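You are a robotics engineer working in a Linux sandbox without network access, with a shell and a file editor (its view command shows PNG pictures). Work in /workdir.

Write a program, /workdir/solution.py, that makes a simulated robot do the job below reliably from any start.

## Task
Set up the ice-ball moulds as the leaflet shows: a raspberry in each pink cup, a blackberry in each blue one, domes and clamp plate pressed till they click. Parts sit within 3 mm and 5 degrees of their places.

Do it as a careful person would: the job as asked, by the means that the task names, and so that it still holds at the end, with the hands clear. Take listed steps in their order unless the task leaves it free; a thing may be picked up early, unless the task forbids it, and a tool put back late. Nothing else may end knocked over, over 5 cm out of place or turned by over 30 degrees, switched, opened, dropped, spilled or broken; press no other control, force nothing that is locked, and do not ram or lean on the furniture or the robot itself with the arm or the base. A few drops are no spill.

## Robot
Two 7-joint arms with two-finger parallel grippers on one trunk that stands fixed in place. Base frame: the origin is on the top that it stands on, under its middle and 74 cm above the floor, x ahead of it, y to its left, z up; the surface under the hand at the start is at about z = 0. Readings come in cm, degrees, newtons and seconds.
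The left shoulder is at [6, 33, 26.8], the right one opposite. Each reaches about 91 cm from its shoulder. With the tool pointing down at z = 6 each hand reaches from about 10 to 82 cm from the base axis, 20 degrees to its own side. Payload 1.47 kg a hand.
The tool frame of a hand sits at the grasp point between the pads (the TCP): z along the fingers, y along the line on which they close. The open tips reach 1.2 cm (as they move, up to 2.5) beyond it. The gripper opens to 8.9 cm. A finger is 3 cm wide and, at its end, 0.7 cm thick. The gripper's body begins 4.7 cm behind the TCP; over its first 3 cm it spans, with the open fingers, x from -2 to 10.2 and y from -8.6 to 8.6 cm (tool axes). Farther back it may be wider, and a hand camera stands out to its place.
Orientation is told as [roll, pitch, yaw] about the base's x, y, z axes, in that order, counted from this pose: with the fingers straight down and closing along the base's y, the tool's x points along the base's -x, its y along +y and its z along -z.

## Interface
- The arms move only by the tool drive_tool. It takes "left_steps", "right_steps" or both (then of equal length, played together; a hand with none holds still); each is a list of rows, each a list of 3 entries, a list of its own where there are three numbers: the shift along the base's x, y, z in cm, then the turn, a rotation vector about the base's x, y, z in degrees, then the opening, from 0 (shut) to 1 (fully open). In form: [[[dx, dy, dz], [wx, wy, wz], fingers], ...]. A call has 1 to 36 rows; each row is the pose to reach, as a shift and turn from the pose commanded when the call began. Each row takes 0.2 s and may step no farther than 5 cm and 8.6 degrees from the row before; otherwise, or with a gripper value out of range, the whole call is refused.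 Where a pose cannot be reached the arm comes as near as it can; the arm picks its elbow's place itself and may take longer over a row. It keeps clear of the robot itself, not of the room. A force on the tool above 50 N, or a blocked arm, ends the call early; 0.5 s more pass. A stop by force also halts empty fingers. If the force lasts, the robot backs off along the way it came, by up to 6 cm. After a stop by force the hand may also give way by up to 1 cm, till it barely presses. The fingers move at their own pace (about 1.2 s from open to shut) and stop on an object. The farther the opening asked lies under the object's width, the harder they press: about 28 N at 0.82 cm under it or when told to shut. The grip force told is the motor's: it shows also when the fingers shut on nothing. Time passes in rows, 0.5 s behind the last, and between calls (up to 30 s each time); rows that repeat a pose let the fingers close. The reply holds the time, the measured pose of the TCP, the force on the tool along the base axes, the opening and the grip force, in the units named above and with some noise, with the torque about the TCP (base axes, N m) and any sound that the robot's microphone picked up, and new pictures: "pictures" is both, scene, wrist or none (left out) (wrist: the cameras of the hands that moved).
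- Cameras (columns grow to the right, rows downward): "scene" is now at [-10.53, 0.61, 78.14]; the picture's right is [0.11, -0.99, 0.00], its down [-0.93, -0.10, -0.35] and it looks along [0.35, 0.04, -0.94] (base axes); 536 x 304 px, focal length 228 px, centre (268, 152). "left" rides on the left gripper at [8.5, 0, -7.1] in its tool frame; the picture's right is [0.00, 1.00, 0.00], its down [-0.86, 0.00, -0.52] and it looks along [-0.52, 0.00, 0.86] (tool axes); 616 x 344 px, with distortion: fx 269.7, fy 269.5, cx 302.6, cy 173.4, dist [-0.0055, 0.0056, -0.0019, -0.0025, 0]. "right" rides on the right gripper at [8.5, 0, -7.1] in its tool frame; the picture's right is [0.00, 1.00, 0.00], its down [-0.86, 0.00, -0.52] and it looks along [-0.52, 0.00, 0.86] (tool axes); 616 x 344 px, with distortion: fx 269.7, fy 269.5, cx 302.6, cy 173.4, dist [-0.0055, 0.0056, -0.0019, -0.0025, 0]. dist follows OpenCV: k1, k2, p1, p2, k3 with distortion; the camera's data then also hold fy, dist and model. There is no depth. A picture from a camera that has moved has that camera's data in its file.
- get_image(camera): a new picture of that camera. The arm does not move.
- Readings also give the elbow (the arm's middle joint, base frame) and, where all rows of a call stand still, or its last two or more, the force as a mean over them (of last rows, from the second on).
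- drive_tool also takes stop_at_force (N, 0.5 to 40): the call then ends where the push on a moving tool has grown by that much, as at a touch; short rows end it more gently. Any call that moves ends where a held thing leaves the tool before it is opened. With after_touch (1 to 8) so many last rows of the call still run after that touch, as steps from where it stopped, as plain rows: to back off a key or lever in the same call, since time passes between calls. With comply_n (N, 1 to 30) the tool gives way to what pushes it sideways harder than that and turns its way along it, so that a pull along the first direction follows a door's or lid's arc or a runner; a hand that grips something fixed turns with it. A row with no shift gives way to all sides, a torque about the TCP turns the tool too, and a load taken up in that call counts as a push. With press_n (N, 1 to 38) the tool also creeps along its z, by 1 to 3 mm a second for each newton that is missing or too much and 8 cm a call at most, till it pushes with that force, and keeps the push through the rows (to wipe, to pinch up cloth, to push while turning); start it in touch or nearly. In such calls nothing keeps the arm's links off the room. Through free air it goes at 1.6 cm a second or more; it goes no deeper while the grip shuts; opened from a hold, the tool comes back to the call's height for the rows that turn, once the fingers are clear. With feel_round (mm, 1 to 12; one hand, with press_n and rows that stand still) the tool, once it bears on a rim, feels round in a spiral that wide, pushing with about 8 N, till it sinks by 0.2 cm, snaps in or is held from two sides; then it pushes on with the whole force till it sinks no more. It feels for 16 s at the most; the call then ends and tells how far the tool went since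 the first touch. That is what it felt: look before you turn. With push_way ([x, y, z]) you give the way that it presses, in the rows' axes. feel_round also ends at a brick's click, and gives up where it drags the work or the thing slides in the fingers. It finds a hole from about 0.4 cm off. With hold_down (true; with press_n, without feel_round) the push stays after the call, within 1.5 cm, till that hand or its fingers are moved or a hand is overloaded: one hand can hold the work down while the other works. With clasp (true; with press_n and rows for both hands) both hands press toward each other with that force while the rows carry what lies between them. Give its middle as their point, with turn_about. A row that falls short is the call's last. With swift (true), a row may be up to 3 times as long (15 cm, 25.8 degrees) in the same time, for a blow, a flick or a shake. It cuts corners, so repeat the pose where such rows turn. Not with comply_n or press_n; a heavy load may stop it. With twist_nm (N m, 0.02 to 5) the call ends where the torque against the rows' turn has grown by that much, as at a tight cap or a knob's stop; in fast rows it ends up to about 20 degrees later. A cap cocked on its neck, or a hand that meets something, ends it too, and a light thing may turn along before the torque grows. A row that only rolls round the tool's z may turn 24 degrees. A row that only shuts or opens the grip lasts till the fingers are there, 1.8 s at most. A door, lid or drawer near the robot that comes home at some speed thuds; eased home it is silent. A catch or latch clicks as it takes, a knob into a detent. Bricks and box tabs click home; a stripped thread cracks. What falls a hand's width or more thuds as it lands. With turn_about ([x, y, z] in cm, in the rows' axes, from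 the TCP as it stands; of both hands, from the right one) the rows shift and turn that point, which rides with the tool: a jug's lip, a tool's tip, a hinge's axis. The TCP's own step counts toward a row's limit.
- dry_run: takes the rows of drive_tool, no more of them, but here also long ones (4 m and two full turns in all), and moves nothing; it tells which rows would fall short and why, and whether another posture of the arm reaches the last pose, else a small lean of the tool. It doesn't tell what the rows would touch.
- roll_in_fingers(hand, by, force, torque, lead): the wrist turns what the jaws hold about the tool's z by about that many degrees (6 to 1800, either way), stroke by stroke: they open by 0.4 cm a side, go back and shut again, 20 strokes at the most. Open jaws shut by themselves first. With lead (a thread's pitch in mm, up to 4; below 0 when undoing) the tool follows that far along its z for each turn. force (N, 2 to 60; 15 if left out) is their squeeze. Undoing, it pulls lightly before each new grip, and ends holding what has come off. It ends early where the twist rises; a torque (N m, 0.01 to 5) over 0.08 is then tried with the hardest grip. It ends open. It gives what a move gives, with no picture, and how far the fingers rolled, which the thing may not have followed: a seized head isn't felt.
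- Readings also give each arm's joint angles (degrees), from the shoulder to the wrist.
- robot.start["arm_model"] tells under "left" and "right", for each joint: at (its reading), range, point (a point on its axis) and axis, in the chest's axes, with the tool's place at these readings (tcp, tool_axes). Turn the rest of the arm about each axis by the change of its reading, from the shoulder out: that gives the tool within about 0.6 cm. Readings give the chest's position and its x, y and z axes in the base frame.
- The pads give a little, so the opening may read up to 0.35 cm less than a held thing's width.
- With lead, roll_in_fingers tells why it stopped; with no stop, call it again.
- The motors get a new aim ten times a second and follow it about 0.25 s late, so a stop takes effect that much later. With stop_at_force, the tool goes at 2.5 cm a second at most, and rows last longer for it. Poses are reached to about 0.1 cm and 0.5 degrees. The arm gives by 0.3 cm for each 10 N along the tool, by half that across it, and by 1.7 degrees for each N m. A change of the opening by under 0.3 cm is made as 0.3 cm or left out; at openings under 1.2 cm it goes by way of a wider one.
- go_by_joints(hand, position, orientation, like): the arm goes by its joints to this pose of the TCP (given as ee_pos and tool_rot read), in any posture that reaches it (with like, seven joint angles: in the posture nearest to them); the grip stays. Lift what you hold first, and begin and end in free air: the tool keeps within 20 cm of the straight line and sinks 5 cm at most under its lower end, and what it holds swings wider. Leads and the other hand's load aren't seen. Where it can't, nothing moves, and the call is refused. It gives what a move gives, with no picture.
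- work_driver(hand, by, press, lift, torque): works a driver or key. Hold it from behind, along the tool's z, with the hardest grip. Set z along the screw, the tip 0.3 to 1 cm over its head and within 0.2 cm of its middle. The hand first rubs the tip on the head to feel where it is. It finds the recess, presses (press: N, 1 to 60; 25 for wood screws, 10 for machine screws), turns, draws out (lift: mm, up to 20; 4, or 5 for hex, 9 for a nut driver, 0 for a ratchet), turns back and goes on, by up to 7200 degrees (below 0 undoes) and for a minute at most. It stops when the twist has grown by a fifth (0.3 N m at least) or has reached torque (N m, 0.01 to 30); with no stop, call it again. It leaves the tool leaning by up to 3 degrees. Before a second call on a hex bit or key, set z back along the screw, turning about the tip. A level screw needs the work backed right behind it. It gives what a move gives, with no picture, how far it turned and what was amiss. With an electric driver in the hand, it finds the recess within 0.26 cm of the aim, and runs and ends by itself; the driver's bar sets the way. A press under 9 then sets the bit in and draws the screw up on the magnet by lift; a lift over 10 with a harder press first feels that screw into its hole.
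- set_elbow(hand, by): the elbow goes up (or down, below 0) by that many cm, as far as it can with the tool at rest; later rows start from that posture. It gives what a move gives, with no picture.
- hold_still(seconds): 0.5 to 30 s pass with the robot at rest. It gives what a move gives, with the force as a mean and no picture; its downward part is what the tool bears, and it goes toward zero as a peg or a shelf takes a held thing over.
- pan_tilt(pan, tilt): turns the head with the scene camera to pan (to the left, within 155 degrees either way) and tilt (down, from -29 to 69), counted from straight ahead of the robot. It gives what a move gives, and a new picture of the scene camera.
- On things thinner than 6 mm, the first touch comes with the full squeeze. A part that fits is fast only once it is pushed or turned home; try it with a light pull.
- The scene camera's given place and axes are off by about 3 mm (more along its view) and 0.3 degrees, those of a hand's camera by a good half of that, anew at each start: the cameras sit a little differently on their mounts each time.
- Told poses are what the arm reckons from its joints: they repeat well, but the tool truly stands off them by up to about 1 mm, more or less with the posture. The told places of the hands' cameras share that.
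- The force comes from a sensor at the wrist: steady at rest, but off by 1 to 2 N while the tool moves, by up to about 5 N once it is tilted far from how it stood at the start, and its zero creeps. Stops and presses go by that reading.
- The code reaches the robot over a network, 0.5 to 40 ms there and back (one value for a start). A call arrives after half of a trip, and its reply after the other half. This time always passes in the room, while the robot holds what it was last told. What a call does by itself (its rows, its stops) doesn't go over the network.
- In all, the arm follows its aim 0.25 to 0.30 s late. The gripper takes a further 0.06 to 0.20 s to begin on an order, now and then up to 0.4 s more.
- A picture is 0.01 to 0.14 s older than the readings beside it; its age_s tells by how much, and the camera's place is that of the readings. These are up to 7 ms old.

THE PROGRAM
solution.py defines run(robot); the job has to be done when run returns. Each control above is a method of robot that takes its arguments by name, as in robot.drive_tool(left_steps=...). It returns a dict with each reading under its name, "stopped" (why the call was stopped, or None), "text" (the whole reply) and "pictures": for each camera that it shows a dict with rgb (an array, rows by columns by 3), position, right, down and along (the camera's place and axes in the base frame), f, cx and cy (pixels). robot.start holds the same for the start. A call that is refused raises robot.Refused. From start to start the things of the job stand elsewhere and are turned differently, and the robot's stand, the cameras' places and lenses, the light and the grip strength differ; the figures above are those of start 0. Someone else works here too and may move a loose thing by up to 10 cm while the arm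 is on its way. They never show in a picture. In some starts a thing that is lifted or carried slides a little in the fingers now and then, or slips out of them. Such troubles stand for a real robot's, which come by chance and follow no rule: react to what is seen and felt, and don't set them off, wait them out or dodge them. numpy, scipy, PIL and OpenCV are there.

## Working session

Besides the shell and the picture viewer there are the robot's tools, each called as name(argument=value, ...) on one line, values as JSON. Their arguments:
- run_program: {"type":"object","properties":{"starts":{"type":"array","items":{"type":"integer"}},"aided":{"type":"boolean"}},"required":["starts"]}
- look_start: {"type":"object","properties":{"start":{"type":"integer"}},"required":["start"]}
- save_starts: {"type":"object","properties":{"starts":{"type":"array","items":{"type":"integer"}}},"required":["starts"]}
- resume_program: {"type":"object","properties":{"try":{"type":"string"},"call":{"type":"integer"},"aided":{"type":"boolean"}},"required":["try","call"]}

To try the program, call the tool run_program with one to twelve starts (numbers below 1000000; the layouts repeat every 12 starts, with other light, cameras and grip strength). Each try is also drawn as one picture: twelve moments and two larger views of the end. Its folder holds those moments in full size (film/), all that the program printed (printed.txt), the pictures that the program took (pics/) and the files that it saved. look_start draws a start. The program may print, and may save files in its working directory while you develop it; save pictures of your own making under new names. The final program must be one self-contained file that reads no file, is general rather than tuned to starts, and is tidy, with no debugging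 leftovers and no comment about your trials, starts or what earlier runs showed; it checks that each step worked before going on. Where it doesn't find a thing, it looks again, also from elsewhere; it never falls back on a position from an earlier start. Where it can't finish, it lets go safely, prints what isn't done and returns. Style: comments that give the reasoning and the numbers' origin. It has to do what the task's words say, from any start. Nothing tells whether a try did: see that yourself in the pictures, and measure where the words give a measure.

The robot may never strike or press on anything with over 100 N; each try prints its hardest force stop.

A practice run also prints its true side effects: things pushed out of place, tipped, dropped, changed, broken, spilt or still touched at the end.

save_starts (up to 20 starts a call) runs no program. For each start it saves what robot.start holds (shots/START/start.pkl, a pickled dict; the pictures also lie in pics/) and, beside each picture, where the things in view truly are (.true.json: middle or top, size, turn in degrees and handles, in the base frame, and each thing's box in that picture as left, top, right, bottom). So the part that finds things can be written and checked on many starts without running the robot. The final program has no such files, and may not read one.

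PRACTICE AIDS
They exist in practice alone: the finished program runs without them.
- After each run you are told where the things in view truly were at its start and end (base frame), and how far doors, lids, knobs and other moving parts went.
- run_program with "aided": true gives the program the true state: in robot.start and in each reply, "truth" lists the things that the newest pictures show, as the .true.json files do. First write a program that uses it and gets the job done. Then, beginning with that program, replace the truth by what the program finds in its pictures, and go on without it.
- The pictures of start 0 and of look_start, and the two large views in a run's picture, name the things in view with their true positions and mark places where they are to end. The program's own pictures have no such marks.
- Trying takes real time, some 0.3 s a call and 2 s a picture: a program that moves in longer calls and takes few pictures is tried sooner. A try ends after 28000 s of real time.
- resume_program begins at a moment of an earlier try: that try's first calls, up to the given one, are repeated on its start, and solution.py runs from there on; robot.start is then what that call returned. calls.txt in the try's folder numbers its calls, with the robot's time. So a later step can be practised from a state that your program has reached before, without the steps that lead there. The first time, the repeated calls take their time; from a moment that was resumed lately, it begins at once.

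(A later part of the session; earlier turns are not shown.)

run_program(starts=[12,13,14,15,16,17,18,19,20,21,22,23], aided=true)

```text
start 12: the program ran to its end; ended at 636 s after 385 calls; force stops 0; side effects: none; picture: runs/024_start12/film.png
truly, at the start (base frame, cm): white mould tray middle [19.7, 9.5, 3.5], turned -84.0 degrees; pink mould cup middle [1.9, 20.1, 1.8], turned -62.0 degrees; large raspberry middle [22.3, 50.1, 1.6], turned -68.0 degrees; pink mould cup middle [20.9, 28.3, 1.8], turned 10.0 degrees; large raspberry middle [24.2, 45.3, 1.6], turned -18.0 degrees; blue mould cup middle [11.3, 45.0, 1.8], turned -153.0 degrees; large blackberry middle [29.0, 47.2, 1.6], turned 32.0 degrees; blue mould cup middle [36.2, 32.5, 1.8], turned -79.0 degrees; large blackberry middle [27.1, 52.0, 1.6], turned 82.0 degrees; frosted dome middle [15.3, -6.0, 2.3], turned -106.0 degrees; frosted dome middle [0.9, -9.8, 2.3], turned -123.0 degrees; frosted dome middle [27.1, -12.2, 2.3], turned 45.0 degrees; frosted dome middle [40.0, -11.6, 2.3], turned -178.0 degrees; teal clamp plate middle [32.7, -28.3, 1.7], turned -114.0 degrees; leaflet middle [54.6, 17.9, 13.3], turned -92.0 degrees; square berry dish middle [25.6, 48.7, 0.5], turned -68.0 degrees
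truly, at the end (base frame, cm): white mould tray middle [19.7, 9.5, 3.5], turned -84.0 degrees; pink mould cup middle [15.0, 13.4, 2.2], turned -41.0 degrees; large raspberry middle [24.4, 5.7, 2.3], turned -157.0 degrees; pink mould cup middle [24.5, 5.7, 2.2], turned -59.0 degrees; blue mould cup middle [15.9, 4.8, 2.2], turned 138.0 degrees; large blackberry middle [15.9, 4.8, 2.3], turned -99.0 degrees; blue mould cup middle [23.6, 14.2, 2.2], turned 153.0 degrees; frosted dome middle [23.6, 14.2, 5.6], turned -54.0 degrees; frosted dome middle [15.9, 4.8, 5.6], turned -72.0 degrees; frosted dome middle [24.5, 5.7, 5.6], turned 51.0 degrees; frosted dome middle [15.0, 13.4, 5.6], turned -37.0 degrees; teal clamp plate middle [19.7, 9.5, 7.7], turned -174.0 degrees; walnut sleeve middle [23.1, -75.5, 2.1], turned -90.0 degrees; walnut sleeve middle [17.1, -75.5, 2.1], turned -90.0 degrees
#33 blue cup: there is no room for the hand at the blue cup
#53 blue cup: the blue cup does not go down into its place
#107 blue cup: the right hand does not get there
#332 dome: the dome is not where it was seen
#385 END t=636 cpu 35

start 13: the program ran to its end; ended at 590 s after 352 calls; force stops 0; side effects: none; picture: runs/024_start13/film.png
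truly, at the start (base frame, cm): white mould tray middle [34.5, -10.1, 3.5], turned 141.0 degrees; pink mould cup middle [20.8, 6.4, 1.8], turned 28.0 degrees; pink mould cup middle [15.1, -25.6, 1.8], turned 107.0 degrees; blue mould cup middle [-3.4, -18.0, 1.8], turned -45.0 degrees; blue mould cup middle [12.2, -4.8, 1.8], turned 19.0 degrees; frosted dome middle [34.4, -33.3, 2.3], turned 81.0 degrees; frosted dome middle [44.6, -30.2, 2.3], turned -57.0 degrees; frosted dome middle [48.1, -18.4, 2.3], turned -84.0 degrees; frosted dome middle [40.4, -50.3, 2.3], turned -4.0 degrees; teal clamp plate middle [58.2, -43.8, 1.7], turned 14.0 degrees; leaflet middle [50.2, 6.0, 13.3], turned -48.0 degrees
truly, at the end (base frame, cm): white mould tray middle [34.6, -10.1, 3.5], turned 141.0 degrees; pink mould cup middle [40.7, -9.3, 2.2], turned -11.0 degrees; pink mould cup middle [28.7, -10.7, 2.2], turned -22.0 degrees; blue mould cup middle [35.4, -16.1, 2.2], turned 21.0 degrees; blue mould cup middle [34.0, -4.0, 2.2], turned 101.0 degrees; frosted dome middle [34.0, -4.0, 5.6], turned -6.0 degrees; frosted dome middle [40.7, -9.3, 5.6], turned -62.0 degrees; frosted dome middle [28.7, -10.7, 5.6], turned 137.0 degrees; teal clamp plate middle [34.6, -10.1, 7.7], turned 51.0 degrees
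#71 pink cup: the pink cup is not between the fingers
#76 pink cup: the pink cup is not where it was seen
#352 END t=590 cpu 28

start 14: the program ran to its end; ended at 158 s after 85 calls; force stops 0; side effects: none; picture: runs/024_start14/film.png
truly, at the start (base frame, cm): white mould tray middle [23.9, 5.4, 3.5], turned -96.0 degrees; pink mould cup middle [17.5, 21.4, 1.8], turned 161.0 degrees; pink mould cup middle [36.4, 30.9, 1.8], turned -80.0 degrees; large raspberry middle [31.6, 40.6, 1.6], turned -18.0 degrees; large blackberry middle [36.4, 42.5, 1.6], turned 32.0 degrees; blue mould cup middle [42.3, 17.8, 1.8], turned -123.0 degrees; large blackberry middle [34.5, 47.3, 1.6], turned 82.0 degrees; frosted dome middle [27.7, -8.9, 2.3], turned -86.0 degrees; frosted dome middle [29.6, -23.5, 2.3], turned 72.0 degrees; frosted dome middle [40.6, -20.1, 2.3], turned -94.0 degrees; frosted dome middle [38.9, -4.0, 2.3], turned -178.0 degrees; teal clamp plate middle [34.3, -39.7, 1.7], turned 116.0 degrees; leaflet middle [61.8, 14.8, 13.3], turned -102.0 degrees; square berry dish middle [33.0, 43.9, 0.5], turned -68.0 degrees
truly, at the end (base frame, cm): white mould tray middle [23.9, 5.4, 3.5], turned -96.0 degrees; pink mould cup middle [20.1, 10.0, 2.2], turned -24.0 degrees; pink mould cup middle [27.8, 0.6, 2.2], turned -129.0 degrees; blue mould cup middle [20.7, 42.2, 1.8], turned -20.0 degrees; blue mould cup middle [28.6, 9.1, 2.2], turned -115.0 degrees; frosted dome middle [27.7, -8.9, 2.3], turned -86.0 degrees; frosted dome middle [29.6, -23.5, 2.3], turned 72.0 degrees; frosted dome middle [40.6, -20.1, 2.3], turned -94.0 degrees; frosted dome middle [38.9, -4.0, 2.3], turned -178.0 degrees; teal clamp plate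 middle [34.3, -39.7, 1.7], turned 116.0 degrees
#20 pink cup: the pink cup is not in the fingers
#83 blue cup: no hand can bring a blue cup to its place
#83 blue cup: no hand can bring a blue cup to its place
#83 blue cup: no hand can bring a blue cup to its place
#83 blue cup: no hand can bring a blue cup to its place
#83 blue cup: no hand can bring a blue cup to its place
#83 blue cup: no hand can bring a blue cup to its place
#83 blue cup: no hand can bring a blue cup to its place
#83 blue cup: no hand can bring a blue cup to its place
#83 blue cup: no hand can bring a blue cup to its place
#83 blue cup: no hand can bring a blue cup to its place
#83 Stopped, as the blue cup could not be put in its place.  Not done: blue cup, raspberry, blackberry, raspberry, blackberry, dome, dome, dome, dome, clamp plate.
#85 END t=158 cpu 16

start 15: the program ran to its end; ended at 666 s after 391 calls; force stops 0; side effects: none; picture: runs/024_start15/film.png
truly, at the start (base frame, cm): white mould tray middle [35.2, -18.2, 3.5], turned -47.0 degrees; pink mould cup middle [18.0, -10.7, 1.8], turned 40.0 degrees; large raspberry middle [5.8, 13.6, 1.6], turned -12.0 degrees; pink mould cup middle [10.6, -5.1, 1.8], turned -141.0 degrees; large raspberry middle [10.8, 12.5, 1.6], turned 38.0 degrees; blue mould cup middle [15.9, -26.4, 1.8], turned 48.0 degrees; blue mould cup middle [23.3, 3.1, 1.8], turned -129.0 degrees; large blackberry middle [6.9, 18.7, 1.6], turned 138.0 degrees; frosted dome middle [64.4, -30.9, 2.3], turned 125.0 degrees; frosted dome middle [28.4, -32.3, 2.3], turned -53.0 degrees; frosted dome middle [48.0, -31.6, 2.3], turned 158.0 degrees; frosted dome middle [60.8, -49.3, 2.3], turned -49.0 degrees; teal clamp plate middle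 [45.5, -62.9, 1.7], turned -90.0 degrees; leaflet middle [60.9, -1.7, 13.3], turned -52.0 degrees
truly, at the end (base frame, cm): white mould tray middle [35.2, -18.2, 3.5], turned -48.0 degrees; pink mould cup middle [41.2, -18.3, 2.2], turned 98.0 degrees; large raspberry middle [41.2, -18.3, 2.3], turned -60.0 degrees; pink mould cup middle [29.1, -17.8, 2.2], turned 52.0 degrees; large raspberry middle [29.1, -17.8, 2.3], turned 67.0 degrees; blue mould cup middle [34.9, -24.3, 2.2], turned -59.0 degrees; large blackberry middle [34.8, -24.4, 2.3], turned 60.0 degrees; blue mould cup middle [35.5, -12.0, 2.2], turned -101.0 degrees; large blackberry middle [35.5, -12.1, 2.3], turned -166.0 degrees; frosted dome middle [29.1, -17.8, 5.6], turned -133.0 degrees; frosted dome middle [34.9, -24.3, 5.6], turned -56.0 degrees; frosted dome middle [41.2, -18.3, 5.6], turned -174.0 degrees; frosted dome middle [35.5, -12.0, 5.6], turned 8.0 degrees; teal clamp plate middle [35.2, -18.2, 7.7], turned -48.0 degrees
#49 blue cup: the blue cup does not go down into its place
#76 blue cup: the blue cup does not go down into its place
#391 END t=666 cpu 33

start 16: the program ran to its end; ended at 628 s after 364 calls; force stops 0; side effects: none; picture: runs/024_start16/film.png
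truly, at the start (base frame, cm): white mould tray middle [29.0, 16.1, 3.5], turned 91.0 degrees; pink mould cup middle [39.6, 47.8, 1.8], turned -86.0 degrees; large raspberry middle [23.5, 53.8, 1.6], turned -86.0 degrees; pink mould cup middle [28.2, 66.0, 1.8], turned -92.0 degrees; large raspberry middle [23.9, 48.6, 1.6], turned -36.0 degrees; blue mould cup middle [11.7, 46.5, 1.8], turned 89.0 degrees; large blackberry middle [29.1, 49.0, 1.6], turned 14.0 degrees; blue mould cup middle [34.4, 31.1, 1.8], turned -92.0 degrees; large blackberry middle [28.7, 54.2, 1.6], turned 64.0 degrees; frosted dome middle [12.6, -20.8, 2.3], turned 73.0 degrees; frosted dome middle [23.8, -2.2, 2.3], turned -101.0 degrees; frosted dome middle [21.8, -17.8, 2.3], turned 46.0 degrees; frosted dome middle [41.8, -1.8, 2.3], turned 3.0 degrees; teal clamp plate middle [36.4, -24.1, 1.7], turned -114.0 degrees; leaflet middle [58.4, 27.7, 13.3], turned -98.0 degrees; square berry dish middle [26.3, 51.4, 0.5], turned -86.0 degrees
truly, at the end (base frame, cm): white mould tray middle [29.1, 16.2, 3.5], turned 91.0 degrees; pink mould cup middle [24.8, 20.4, 2.2], turned 5.0 degrees; large raspberry middle [33.6, 12.4, 2.2], turned 178.0 degrees; pink mould cup middle [33.6, 12.1, 2.2], turned 166.0 degrees; large raspberry middle [24.8, 20.4, 2.3], turned -43.0 degrees; blue mould cup middle [24.9, 11.7, 2.2], turned 15.0 degrees; large blackberry middle [24.9, 11.8, 2.3], turned -95.0 degrees; blue mould cup middle [33.3, 20.7, 2.2], turned -89.0 degrees; large blackberry middle [33.3, 20.7, 2.2], turned 137.0 degrees; frosted dome middle [24.9, 11.7, 5.6], turned -50.0 degrees; frosted dome middle [33.3, 20.7, 5.6], turned -99.0 degrees; frosted dome middle [24.8, 20.4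, 5.6], turned 78.0 degrees; frosted dome middle [33.6, 12.1, 5.6], turned -40.0 degrees; teal clamp plate middle [29.1, 16.2, 7.7], turned 2.0 degrees; walnut sleeve middle [22.1, -70.5, 2.1], turned -90.0 degrees; walnut sleeve middle [28.1, -70.5, 2.1], turned -90.0 degrees
#29 pink cup: the pink cup does not go down into its place
#65 blue cup: the blue cup is not in the fingers
#364 END t=628 cpu 34

start 17: the program ran to its end; ended at 762 s after 459 calls; force stops 0; side effects: none; picture: runs/024_start17/film.png
truly, at the start (base frame, cm): white mould tray middle [29.7, -16.6, 3.5], turned -45.0 degrees; large raspberry middle [7.1, 14.1, 1.6], turned -44.0 degrees; pink mould cup middle [2.6, -12.0, 1.8], turned -49.0 degrees; large raspberry middle [10.8, 10.4, 1.6], turned 6.0 degrees; blue mould cup middle [12.0, -6.5, 1.8], turned 52.0 degrees; large blackberry middle [14.5, 14.1, 1.6], turned 56.0 degrees; blue mould cup middle [23.8, -2.9, 1.8], turned -52.0 degrees; large blackberry middle [10.8, 17.8, 1.6], turned 106.0 degrees; frosted dome middle [35.7, -31.9, 2.3], turned -115.0 degrees; frosted dome middle [25.1, -44.6, 2.3], turned 150.0 degrees; frosted dome middle [48.1, -32.3, 2.3], turned 147.0 degrees; frosted dome middle [53.5, -25.4, 2.3], turned 34.0 degrees; teal clamp plate middle [52.7, -54.7, 1.7], turned -80.0 degrees; leaflet middle [52.5, 5.0, 13.3], turned -36.0 degrees
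truly, at the end (base frame, cm): white mould tray middle [29.6, -16.6, 3.5], turned -45.0 degrees; pink mould cup middle [23.6, -16.7, 2.2], turned 96.0 degrees; large raspberry middle [23.6, -16.7, 2.3], turned 2.0 degrees; pink mould cup middle [35.7, -16.6, 2.2], turned 56.0 degrees; large raspberry middle [35.6, -16.5, 2.3], turned -53.0 degrees; blue mould cup middle [29.7, -22.7, 2.2], turned 22.0 degrees; large blackberry middle [29.6, -10.3, 2.2], turned 18.0 degrees; blue mould cup middle [29.7, -10.5, 2.2], turned 38.0 degrees; large blackberry middle [29.7, -22.8, 2.2], turned -33.0 degrees; frosted dome middle [23.6, -16.7, 5.6], turned -159.0 degrees; frosted dome middle [29.7, -22.7, 5.6], turned 165.0 degrees; frosted dome middle [35.7, -16.5, 5.6], turned 177.0 degrees; frosted dome middle [29.7, -10.5, 5.6], turned 64.0 degrees; teal clamp plate middle [29.6, -16.6, 7.7], turned -45.0 degrees
#345 dome: the dome does not go down into its place
#373 dome: the dome does not go down into its place
#401 dome: the dome does not go down into its place
#459 END t=762 cpu 37

start 18: the program ran to its end; ended at 687 s after 398 calls; force stops 0; side effects: none; picture: runs/024_start18/film.png
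truly, at the start (base frame, cm): white mould tray middle [35.3, 14.4, 3.5], turned -39.0 degrees; pink mould cup middle [24.0, 31.7, 1.8], turned 105.0 degrees; large raspberry middle [53.6, 55.0, 1.6], turned -155.0 degrees; pink mould cup middle [54.3, 32.0, 1.8], turned -63.0 degrees; large raspberry middle [48.9, 52.7, 1.6], turned -105.0 degrees; blue mould cup middle [47.4, 25.3, 1.8], turned 67.0 degrees; large blackberry middle [51.1, 48.0, 1.6], turned -55.0 degrees; blue mould cup middle [31.7, 38.6, 1.8], turned -74.0 degrees; large blackberry middle [55.8, 50.3, 1.6], turned -5.0 degrees; frosted dome middle [14.5, -4.8, 2.3], turned 53.0 degrees; frosted dome middle [12.6, 22.4, 2.3], turned 156.0 degrees; frosted dome middle [1.5, 13.8, 2.3], turned -21.0 degrees; frosted dome middle [21.6, 2.4, 2.3], turned 110.0 degrees; teal clamp plate middle [5.4, -13.7, 1.7], turned -54.0 degrees; leaflet middle [60.9, 4.8, 13.3], turned -124.0 degrees; square berry dish middle [52.4, 51.5, 0.5], turned -155.0 degrees
truly, at the end (base frame, cm): white mould tray middle [35.3, 14.4, 3.5], turned -39.0 degrees; pink mould cup middle [34.7, 20.6, 2.2], turned -159.0 degrees; large raspberry middle [36.1, 8.3, 2.1], turned 155.0 degrees; pink mould cup middle [36.1, 8.4, 2.2], turned -146.0 degrees; blue mould cup middle [29.3, 13.8, 2.2], turned 104.0 degrees; blue mould cup middle [41.5, 15.1, 2.2], turned -77.0 degrees; large blackberry middle [41.5, 15.0, 2.3], turned -48.0 degrees; frosted dome middle [41.5, 15.1, 5.6], turned 105.0 degrees; frosted dome middle [29.3, 13.8, 5.6], turned -10.0 degrees; frosted dome middle [34.7, 20.6, 5.6], turned -60.0 degrees; frosted dome middle [36.1, 8.4, 5.6], turned 146.0 degrees; teal clamp plate middle [35.3, 14.4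, 7.7], turned -39.0 degrees
#306 dome: the dome does not go down into its place
#332 dome: the dome does not go down into its place
#398 END t=687 cpu 31

start 19: the program ran to its end; ended at 581 s after 345 calls; force stops 0; side effects: none; picture: runs/024_start19/film.png
truly, at the start (base frame, cm): white mould tray middle [29.0, -7.6, 3.5], turned 79.0 degrees; pink mould cup middle [18.8, 36.1, 1.8], turned -120.0 degrees; large raspberry middle [24.0, 24.1, 1.6], turned -90.0 degrees; pink mould cup middle [11.2, -11.0, 1.8], turned -77.0 degrees; large raspberry middle [24.0, 18.9, 1.6], turned -40.0 degrees; blue mould cup middle [49.3, 8.8, 1.8], turned -68.0 degrees; large blackberry middle [29.2, 18.9, 1.6], turned 10.0 degrees; blue mould cup middle [3.4, 20.4, 1.8], turned -121.0 degrees; large blackberry middle [29.2, 24.1, 1.6], turned 60.0 degrees; frosted dome middle [25.7, -24.6, 2.3], turned 120.0 degrees; frosted dome middle [35.6, -23.8, 2.3], turned 171.0 degrees; frosted dome middle [36.2, -51.8, 2.3], turned -36.0 degrees; leaflet middle [59.1, -24.1, 13.3], turned -69.0 degrees; square berry dish middle [26.6, 21.5, 0.5], turned -90.0 degrees
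truly, at the end (base frame, cm): white mould tray middle [29.0, -7.6, 3.5], turned 79.0 degrees; pink mould cup middle [25.7, -2.4, 2.2], turned 18.0 degrees; large raspberry middle [25.7, -2.5, 2.3], turned -56.0 degrees; pink mould cup middle [32.5, -12.7, 2.2], turned -103.0 degrees; large raspberry middle [32.4, -12.6, 2.3], turned -95.0 degrees; blue mould cup middle [34.1, -4.2, 2.2], turned -80.0 degrees; large blackberry middle [34.2, -4.2, 2.3], turned -22.0 degrees; blue mould cup middle [24.1, -10.9, 2.2], turned 138.0 degrees; large blackberry middle [24.1, -10.9, 2.2], turned 83.0 degrees; frosted dome middle [25.7, -2.4, 5.6], turned 154.0 degrees; frosted dome middle [24.1, -10.9, 5.6], turned -148.0 degrees; frosted dome middle [32.5, -12.7, 5.6], turned 145.0 degrees; frosted dome middle [34.1, -4.2, 5.6], turned 43.0 degrees; teal clamp plate middle [29.0, -7.6, 7.7], turned -102.0 degrees
#345 END t=581 cpu 28

start 20: the program ran to its end; ended at 582 s after 340 calls; force stops 0; side effects: none; picture: runs/024_start20/film.png
truly, at the start (base frame, cm): white mould tray middle [37.2, 15.3, 3.5], turned -49.0 degrees; pink mould cup middle [31.1, 54.4, 1.8], turned 160.0 degrees; large raspberry middle [55.2, 49.6, 1.6], turned -135.0 degrees; pink mould cup middle [28.9, 33.7, 1.8], turned 108.0 degrees; large raspberry middle [51.5, 45.9, 1.6], turned -85.0 degrees; blue mould cup middle [62.0, 36.4, 1.8], turned -100.0 degrees; large blackberry middle [55.2, 42.2, 1.6], turned -35.0 degrees; blue mould cup middle [43.7, 34.7, 1.8], turned 10.0 degrees; large blackberry middle [58.9, 45.9, 1.6], turned 15.0 degrees; frosted dome middle [17.5, 5.8, 2.3], turned -114.0 degrees; frosted dome middle [11.2, 15.4, 2.3], turned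 59.0 degrees; frosted dome middle [25.5, -3.6, 2.3], turned -30.0 degrees; frosted dome middle [23.3, 26.2, 2.3], turned 146.0 degrees; teal clamp plate middle [10.3, -15.0, 1.7], turned -79.0 degrees; leaflet middle [54.5, 0.4, 13.3], turned -132.0 degrees; square berry dish middle [55.2, 45.9, 0.5], turned -135.0 degrees
truly, at the end (base frame, cm): white mould tray middle [37.3, 15.3, 3.5], turned -49.0 degrees; pink mould cup middle [36.9, 9.3, 2.2], turned 20.0 degrees; pink mould cup middle [37.7, 21.5, 2.2], turned -166.0 degrees; large raspberry middle [38.0, 21.4, 2.4], turned 10.0 degrees; blue mould cup middle [31.3, 15.8, 2.2], turned 1.0 degrees; blue mould cup middle [43.4, 14.8, 2.2], turned 6.0 degrees; large blackberry middle [43.3, 14.7, 2.1], turned 29.0 degrees; frosted dome middle [43.4, 14.8, 5.6], turned -58.0 degrees; frosted dome middle [31.3, 15.8, 5.6], turned 71.0 degrees; frosted dome middle [36.9, 9.3, 5.6], turned 11.0 degrees; frosted dome middle [37.7, 21.5, 5.6], turned 158.0 degrees; teal clamp plate middle [37.3, 15.3, 7.7], turned 40.0 degrees
#90 blue cup: the blue cup does not go down into its place
#118 raspberry: the raspberry is not where it was seen
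#340 END t=582 cpu 31

start 21: the program ran to its end; ended at 605 s after 369 calls; force stops 0; side effects: none; picture: runs/024_start21/film.png
truly, at the start (base frame, cm): white mould tray middle [24.6, -9.6, 3.5], turned -52.0 degrees; pink mould cup middle [9.4, 15.5, 1.8], turned -77.0 degrees; large raspberry middle [-7.1, 12.8, 1.6], turned -45.0 degrees; pink mould cup middle [11.9, 3.0, 1.8], turned 21.0 degrees; large raspberry middle [-3.5, 9.1, 1.6], turned 5.0 degrees; large blackberry middle [0.2, 12.8, 1.6], turned 55.0 degrees; blue mould cup middle [-9.5, 26.5, 1.8], turned 36.0 degrees; large blackberry middle [-3.5, 16.5, 1.6], turned 105.0 degrees; frosted dome middle [13.8, -23.1, 2.3], turned 134.0 degrees; frosted dome middle [39.5, -32.2, 2.3], turned 122.0 degrees; frosted dome middle [41.2, -48.3, 2.3], turned 105.0 degrees; frosted dome middle [33.6, -23.0, 2.3], turned -73.0 degrees; teal clamp plate middle [64.6, -35.2, 1.7], turned 11.0 degrees; leaflet middle [52.3, 2.4, 13.3], turned -36.0 degrees
truly, at the end (base frame, cm): white mould tray middle [24.7, -9.6, 3.5], turned -52.0 degrees; pink mould cup middle [18.6, -8.8, 2.2], turned 21.0 degrees; large raspberry middle [18.9, -8.7, 2.2], turned -48.0 degrees; pink mould cup middle [30.7, -10.3, 2.2], turned -47.0 degrees; large raspberry middle [30.7, -10.3, 2.3], turned -49.0 degrees; blue mould cup middle [23.9, -15.7, 2.2], turned -117.0 degrees; blue mould cup middle [25.4, -3.5, 2.2], turned -47.0 degrees; large blackberry middle [23.9, -15.7, 2.3], turned -70.0 degrees; frosted dome middle [23.9, -15.7, 5.6], turned 158.0 degrees; frosted dome middle [30.7, -10.3, 5.6], turned 165.0 degrees; frosted dome middle [25.4, -3.5, 5.6], turned -172.0 degrees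; frosted dome middle [18.6, -8.8, 5.6], turned 11.0 degrees; teal clamp plate middle [24.7, -9.6, 7.7], turned 38.0 degrees
#369 END t=605 cpu 32

start 22: the program ran to its end; ended at 561 s after 327 calls; force stops 0; side effects: none; picture: runs/024_start22/film.png
truly, at the start (base frame, cm): white mould tray middle [32.2, -14.8, 3.5], turned 88.0 degrees; pink mould cup middle [29.0, 1.0, 1.8], turned 139.0 degrees; large raspberry middle [23.5, 27.3, 1.6], turned -89.0 degrees; pink mould cup middle [17.6, 4.9, 1.8], turned -122.0 degrees; large raspberry middle [23.6, 22.1, 1.6], turned -39.0 degrees; blue mould cup middle [43.1, 17.0, 1.8], turned -92.0 degrees; large blackberry middle [28.8, 22.3, 1.6], turned 11.0 degrees; blue mould cup middle [13.0, 16.0, 1.8], turned -164.0 degrees; large blackberry middle [28.7, 27.5, 1.6], turned 61.0 degrees; frosted dome middle [15.7, -21.4, 2.3], turned 19.0 degrees; frosted dome middle [44.4, -31.6, 2.3], turned 3.0 degrees; frosted dome middle [30.0, -41.5, 2.3], turned -103.0 degrees; frosted dome middle [26.2, -29.7, 2.3], turned -59.0 degrees; teal clamp plate middle [25.9, -56.5, 1.7], turned 74.0 degrees; square berry dish middle [26.2, 24.8, 0.5], turned -89.0 degrees; leaflet middle [62.6, -18.8, 13.3], turned -101.0 degrees
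truly, at the end (base frame, cm): white mould tray middle [32.2, -14.9, 3.5], turned 88.0 degrees; pink mould cup middle [36.4, -19.4, 2.2], turned 152.0 degrees; large raspberry middle [28.4, -10.4, 2.2], turned -111.0 degrees; pink mould cup middle [28.2, -10.5, 2.2], turned 71.0 degrees; large raspberry middle [36.4, -19.3, 2.3], turned -128.0 degrees; blue mould cup middle [36.7, -10.8, 2.2], turned -95.0 degrees; blue mould cup middle [27.9, -19.1, 2.2], turned 149.0 degrees; large blackberry middle [27.8, -19.4, 2.2], turned -32.0 degrees; frosted dome middle [36.7, -10.8, 5.6], turned -12.0 degrees; frosted dome middle [27.9, -19.1, 5.6], turned -12.0 degrees; frosted dome middle [28.2, -10.5, 5.6], turned -149.0 degrees; frosted dome middle [36.4, -19.4, 5.6], turned -31.0 degrees; teal clamp plate middle [32.2, -14.9, 7.7], turned 88.0 degrees
#204 dome: what was taken for a dome does not look like one from close by
#210 dome: the dome is not between the fingers
#259 dome: the dome is not where it was seen
#327 END t=561 cpu 34

start 23: the program ran to its end; ended at 599 s after 361 calls; force stops 0; side effects: none; picture: runs/024_start23/film.png
truly, at the start (base frame, cm): white mould tray middle [42.5, 17.9, 3.5], turned 131.0 degrees; pink mould cup middle [36.4, 38.7, 1.8], turned -127.0 degrees; large raspberry middle [59.9, 48.6, 1.6], turned -158.0 degrees; pink mould cup middle [39.5, 62.0, 1.8], turned 30.0 degrees; large raspberry middle [55.1, 46.7, 1.6], turned -108.0 degrees; blue mould cup middle [57.5, 25.8, 1.8], turned 31.0 degrees; large blackberry middle [57.1, 41.9, 1.6], turned -58.0 degrees; blue mould cup middle [41.5, 51.1, 1.8], turned -151.0 degrees; large blackberry middle [61.9, 43.8, 1.6], turned -8.0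 degrees; frosted dome middle [26.7, 23.5, 2.3], turned 54.0 degrees; frosted dome middle [15.7, 18.1, 2.3], turned -139.0 degrees; frosted dome middle [27.6, 6.5, 2.3], turned -105.0 degrees; frosted dome middle [20.8, -8.8, 2.3], turned -97.0 degrees; teal clamp plate middle [1.0, -16.5, 1.7], turned -52.0 degrees; leaflet middle [57.3, -2.4, 13.3], turned -143.0 degrees; square berry dish middle [58.5, 45.3, 0.5], turned -158.0 degrees
truly, at the end (base frame, cm): white mould tray middle [42.5, 17.8, 3.5], turned 131.0 degrees; pink mould cup middle [43.0, 23.9, 2.2], turned 4.0 degrees; large raspberry middle [42.1, 11.8, 2.3], turned 180.0 degrees; pink mould cup middle [42.2, 11.8, 2.2], turned -105.0 degrees; blue mould cup middle [36.5, 18.3, 2.2], turned -78.0 degrees; blue mould cup middle [48.7, 17.3, 2.2], turned 175.0 degrees; large blackberry middle [48.6, 17.4, 2.3], turned -71.0 degrees; frosted dome middle [48.7, 17.3, 5.6], turned 81.0 degrees; frosted dome middle [36.5, 18.3, 5.6], turned -53.0 degrees; frosted dome middle [42.2, 11.8, 5.6], turned -94.0 degrees; frosted dome middle [43.0, 23.9, 5.6], turned 18.0 degrees; teal clamp plate middle [42.5, 17.8, 7.7], turned 40.0 degrees
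#71 pink cup: the pink cup does not go down into its place
#260 dome: the dome is not between the fingers
#286 dome: the dome is not where it was seen
#361 END t=599 cpu 34
```

```bash
cd /workdir
ls runs | tail -13 | tr '\n' ' '; grep -n "gentle" runs/024_start*/detail.txt | awk '{print $4,$5,$(NF-2),$NF}' | sed 's/^\(pink\|blue\) //' | awk '{k=$1; v[k]=v[k]" "$NF($(NF-1)=="False"?"F":"")} END{for(k in v) print k":",v[k]}'; grep -h "POSTURE\|REFUSED\|thud\|left the tool" runs/024_start*/detail.txt | cut -c1-200 | head -30
```

```text
023_start8 024_start12 024_start13 024_start14 024_start15 024_start16 024_start17 024_start18 024_start19 024_start20 024_start21 024_start22 024_start23    #125 go_by  [16.07, 5.07, 13.19] F [0.6, 1.5, -1.2] w 5.8 POSTURE off 5cm like [  42.    0.   -4.  145. -136.  -45.   54.] by [-39.   0.  39.  -0.  -0.   0.   1.]
   #343 REFUSED go_by_joints it found no way there; nothing moved
   #344 REFUSED go_by_joints it found no way there; nothing moved
   #20 drive  [38.15, 30.89, 9.73] F [0.2, 0.2, 0.2] w 4.93 stopped=stopped in row 5 (left hand): the held thing left the tool
   #151 REFUSED go_by_joints it found no way there; nothing moved
   #65 drive  [36.22, 32.92, 13.07] F [0.0, -0.2, 0.2] w 4.89 stopped=stopped in row 7 (left hand): the held thing left the tool
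   #103 REFUSED go_by_joints it found no way there; nothing moved
   #92 REFUSED go_by_joints it found no way there; nothing moved
   #93 REFUSED go_by_joints it found no way there; nothing movedawk: cmd. line:1: error: attempt to use non-function `NF' in function call
```

```bash
cd /workdir && cut -c1-230 runs/024_start14/detail.txt | grep -v "fit tray" | head -60
```

```text
     #0 fit fingers 0.99 s24 d[ 0.06 -0.09 -0.03] 
     #0 fit fingers 0.98 s24 d[-0.01 -0.03  0.04] 
  #12 survey done; missing [] [('clamp plate', 35.0, -40.6, 0.76, 2.3), ('dome', 39.6, -4.2, 0.75, 1.6), ('blue cup', 42.4, 17.5, 0.83, 0.5), ('blackberry', 34.5, 47.5, 0.85, 0.3), ('blackberry', 36.4, 42.8, 0.72, 0.3), ('dome', 3
#12 t=24 === pink cup [4.3 4.3 0.4]
  #12 choose left [36.3 31.   0. ] score 0.77 cost 1.4 tilt -15 [  3.  -7.   0. 140.   1.  62.   3.] err [-0.12  0.05  0.  ]
     #15 fit pink cup 0.84 s12 d[ 0.08 -0.03  0.  ] err [ 0.04 -0.01  0.  ]
     #18 fit pink cup 0.61 s20 d[-0.14 -0.01  0.  ] err [-0.1  -0.02  0.  ]
     #19 closed ask 4.86 5.71 27.8 True
   #20 drive  [38.15, 30.89, 9.73] F [0.2, 0.2, 0.2] w 4.93 stopped=stopped in row 5 (left hand): the held thing left the tool
#20 !! pink cup: the pink cup is not in the fingers
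     #22 seated pink cup False shown 0.00 colour 0.00
  #22 choose left [37.  30.9  0. ] score 0.94 cost 1.3 tilt -15 [  3.  -6.   0. 139.   1.  62.   3.] err [-0.08  0.02  0.  ]
     #25 fit pink cup 0.88 s12 d[-0.   -0.04  0.  ] err [-0.09 -0.02  0.  ]
     #28 fit pink cup 0.62 s20 d[-0.15 -0.01  0.  ] err [-0.23 -0.03  0.  ]
     #29 closed ask 4.86 5.71 27.8 True
     #32 fit pink cup 0.54 s20 d[0.   0.   0.03] err [ 0.04  0.07 -0.  ]
     #32 inhand true-believed (tool) [ 0.02  0.08 -0.04] tilt 0
     #35 fit pink cup 0.51 s20 d[0.   0.   0.08] err [0.03 0.05 0.08]
     #35 inhand true-believed (tool) [ 0.02  0.06 -0.01] tilt 0
   #37 drive  [27.85, 0.61, 4.17] F [0.0, 0.7, 0.6] w 5.71 stopped=stopped in row 16 (left hand): touch; the 
     #37 gentle pink cup True over -0.02
     #41 seated pink cup True shown 1.00 colour 1.00
#41 t=72 === blue cup [-4.3  4.3  0.4]
  #41 choose left [42.1 17.6  0. ] score 0.90 cost 0.1 tilt 0 [ 23.  -6.  -0. 142.   0.  44.  -7.] err [-0.16 -0.2   0.  ]
     #44 fit blue cup 0.79 s12 d[ 0.   -0.04  0.  ] err [-0.04  0.08  0.  ]
     #47 fit blue cup 0.54 s20 d[-0.07  0.03  0.  ] err [-0.11  0.11  0.  ]
     #48 closed ask 4.86 5.8 23.4 True
     #51 fit blue cup 0.54 s20 d[0.   0.   0.02] err [-0.02  0.03 -0.01]
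     #51 inhand true-believed (tool) [ 0.03  0.02 -0.03] tilt 0
     #54 fit blue cup 0.59 s20 d[0.   0.   0.16] err [0.02 0.01 0.12]
     #54 inhand true-believed (tool) [-0.01  0.02 -0.04] tilt 0
   #56 drive  [28.53, 9.21, 3.83] F [-0.1, 0.4, 0.4] w 5.8 stopped=stopped in row 15 (left hand): touch; the 
     #56 gentle blue cup True over 0.01
     #60 seated blue cup True shown 1.00 colour 1.00
#60 t=106 === pink cup [-4.3 -4.3  0.4]
  #60 choose right [17.2 21.4  0. ] score 0.91 cost 2.7 tilt -15 [ 67.  19.   4. 110.  18.  49.  90.] err [-0.32 -0.03  0.  ]
     #66 fit pink cup 0.90 s12 d[ 0.08 -0.02  0.  ] err [-0.03  0.04  0.  ]
     #69 fit pink cup 0.64 s20 d[-0.12  0.17  0.  ] err [-0.15  0.21  0.  ]
     #70 closed ask 4.86 5.71 27.0 True
     #74 fit pink cup 0.59 s20 d[0.   0.   0.04] err [ 0.02 -0.07  0.06]
     #74 inhand true-believed (tool) [0.06 0.04 0.01] tilt 0
     #77 fit pink cup 0.58 s20 d[0.  0.  0.1] err [0.01 0.   0.09]
     #77 inhand true-believed (tool) [ 0.   -0.01 -0.01] tilt 0
   #79 drive  [19.94, 10.1, 4.17] F [0.1, 0.0, 0.9] w 5.71 stopped=stopped in row 16 (right hand): touch; the
     #79 gentle pink cup True over -0.01
     #83 seated pink cup True shown 1.00 colour 1.00
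#83 t=149 === blue cup [ 4.3 -4.3  0.4]
#83 !! blue cup: no hand can bring a blue cup to its place
#83 !! blue cup: no hand can bring a blue cup to its place
#83 !! blue cup: no hand can bring a blue cup to its place
#83 !! blue cup: no hand can bring a blue cup to its place
#83 !! blue cup: no hand can bring a blue cup to its place
#83 !! blue cup: no hand can bring a blue cup to its place
#83 !! blue cup: no hand can bring a blue cup to its place
#83 !! blue cup: no hand can bring a blue cup to its place
#83 !! blue cup: no hand can bring a blue cup to its place
#83 !! blue cup: no hand can bring a blue cup to its place
#83 !! Stopped, as the blue cup could not be put in its place.  Not done: blue cup, raspberry, blackberry, raspberry, blackberry, dome, dome, dome, dome, clamp plate.
#85 !! END t=158 cpu 16
```

```bash
cd /workdir && wc -l src/*.py && ls runs | tail -15
```

```text
   89 src/a_head.py
  161 src/b_parts.py
  255 src/c_arm.py
  413 src/d_see.py
  118 src/e_body.py
  107 src/f_map.py
  201 src/g_scout.py
  447 src/h_job.py
 1791 total
021_start9
022_start8
023_start8
024_start12
024_start13
024_start14
024_start15
024_start16
024_start17
024_start18
024_start19
024_start20
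024_start21
024_start22
024_start23
```

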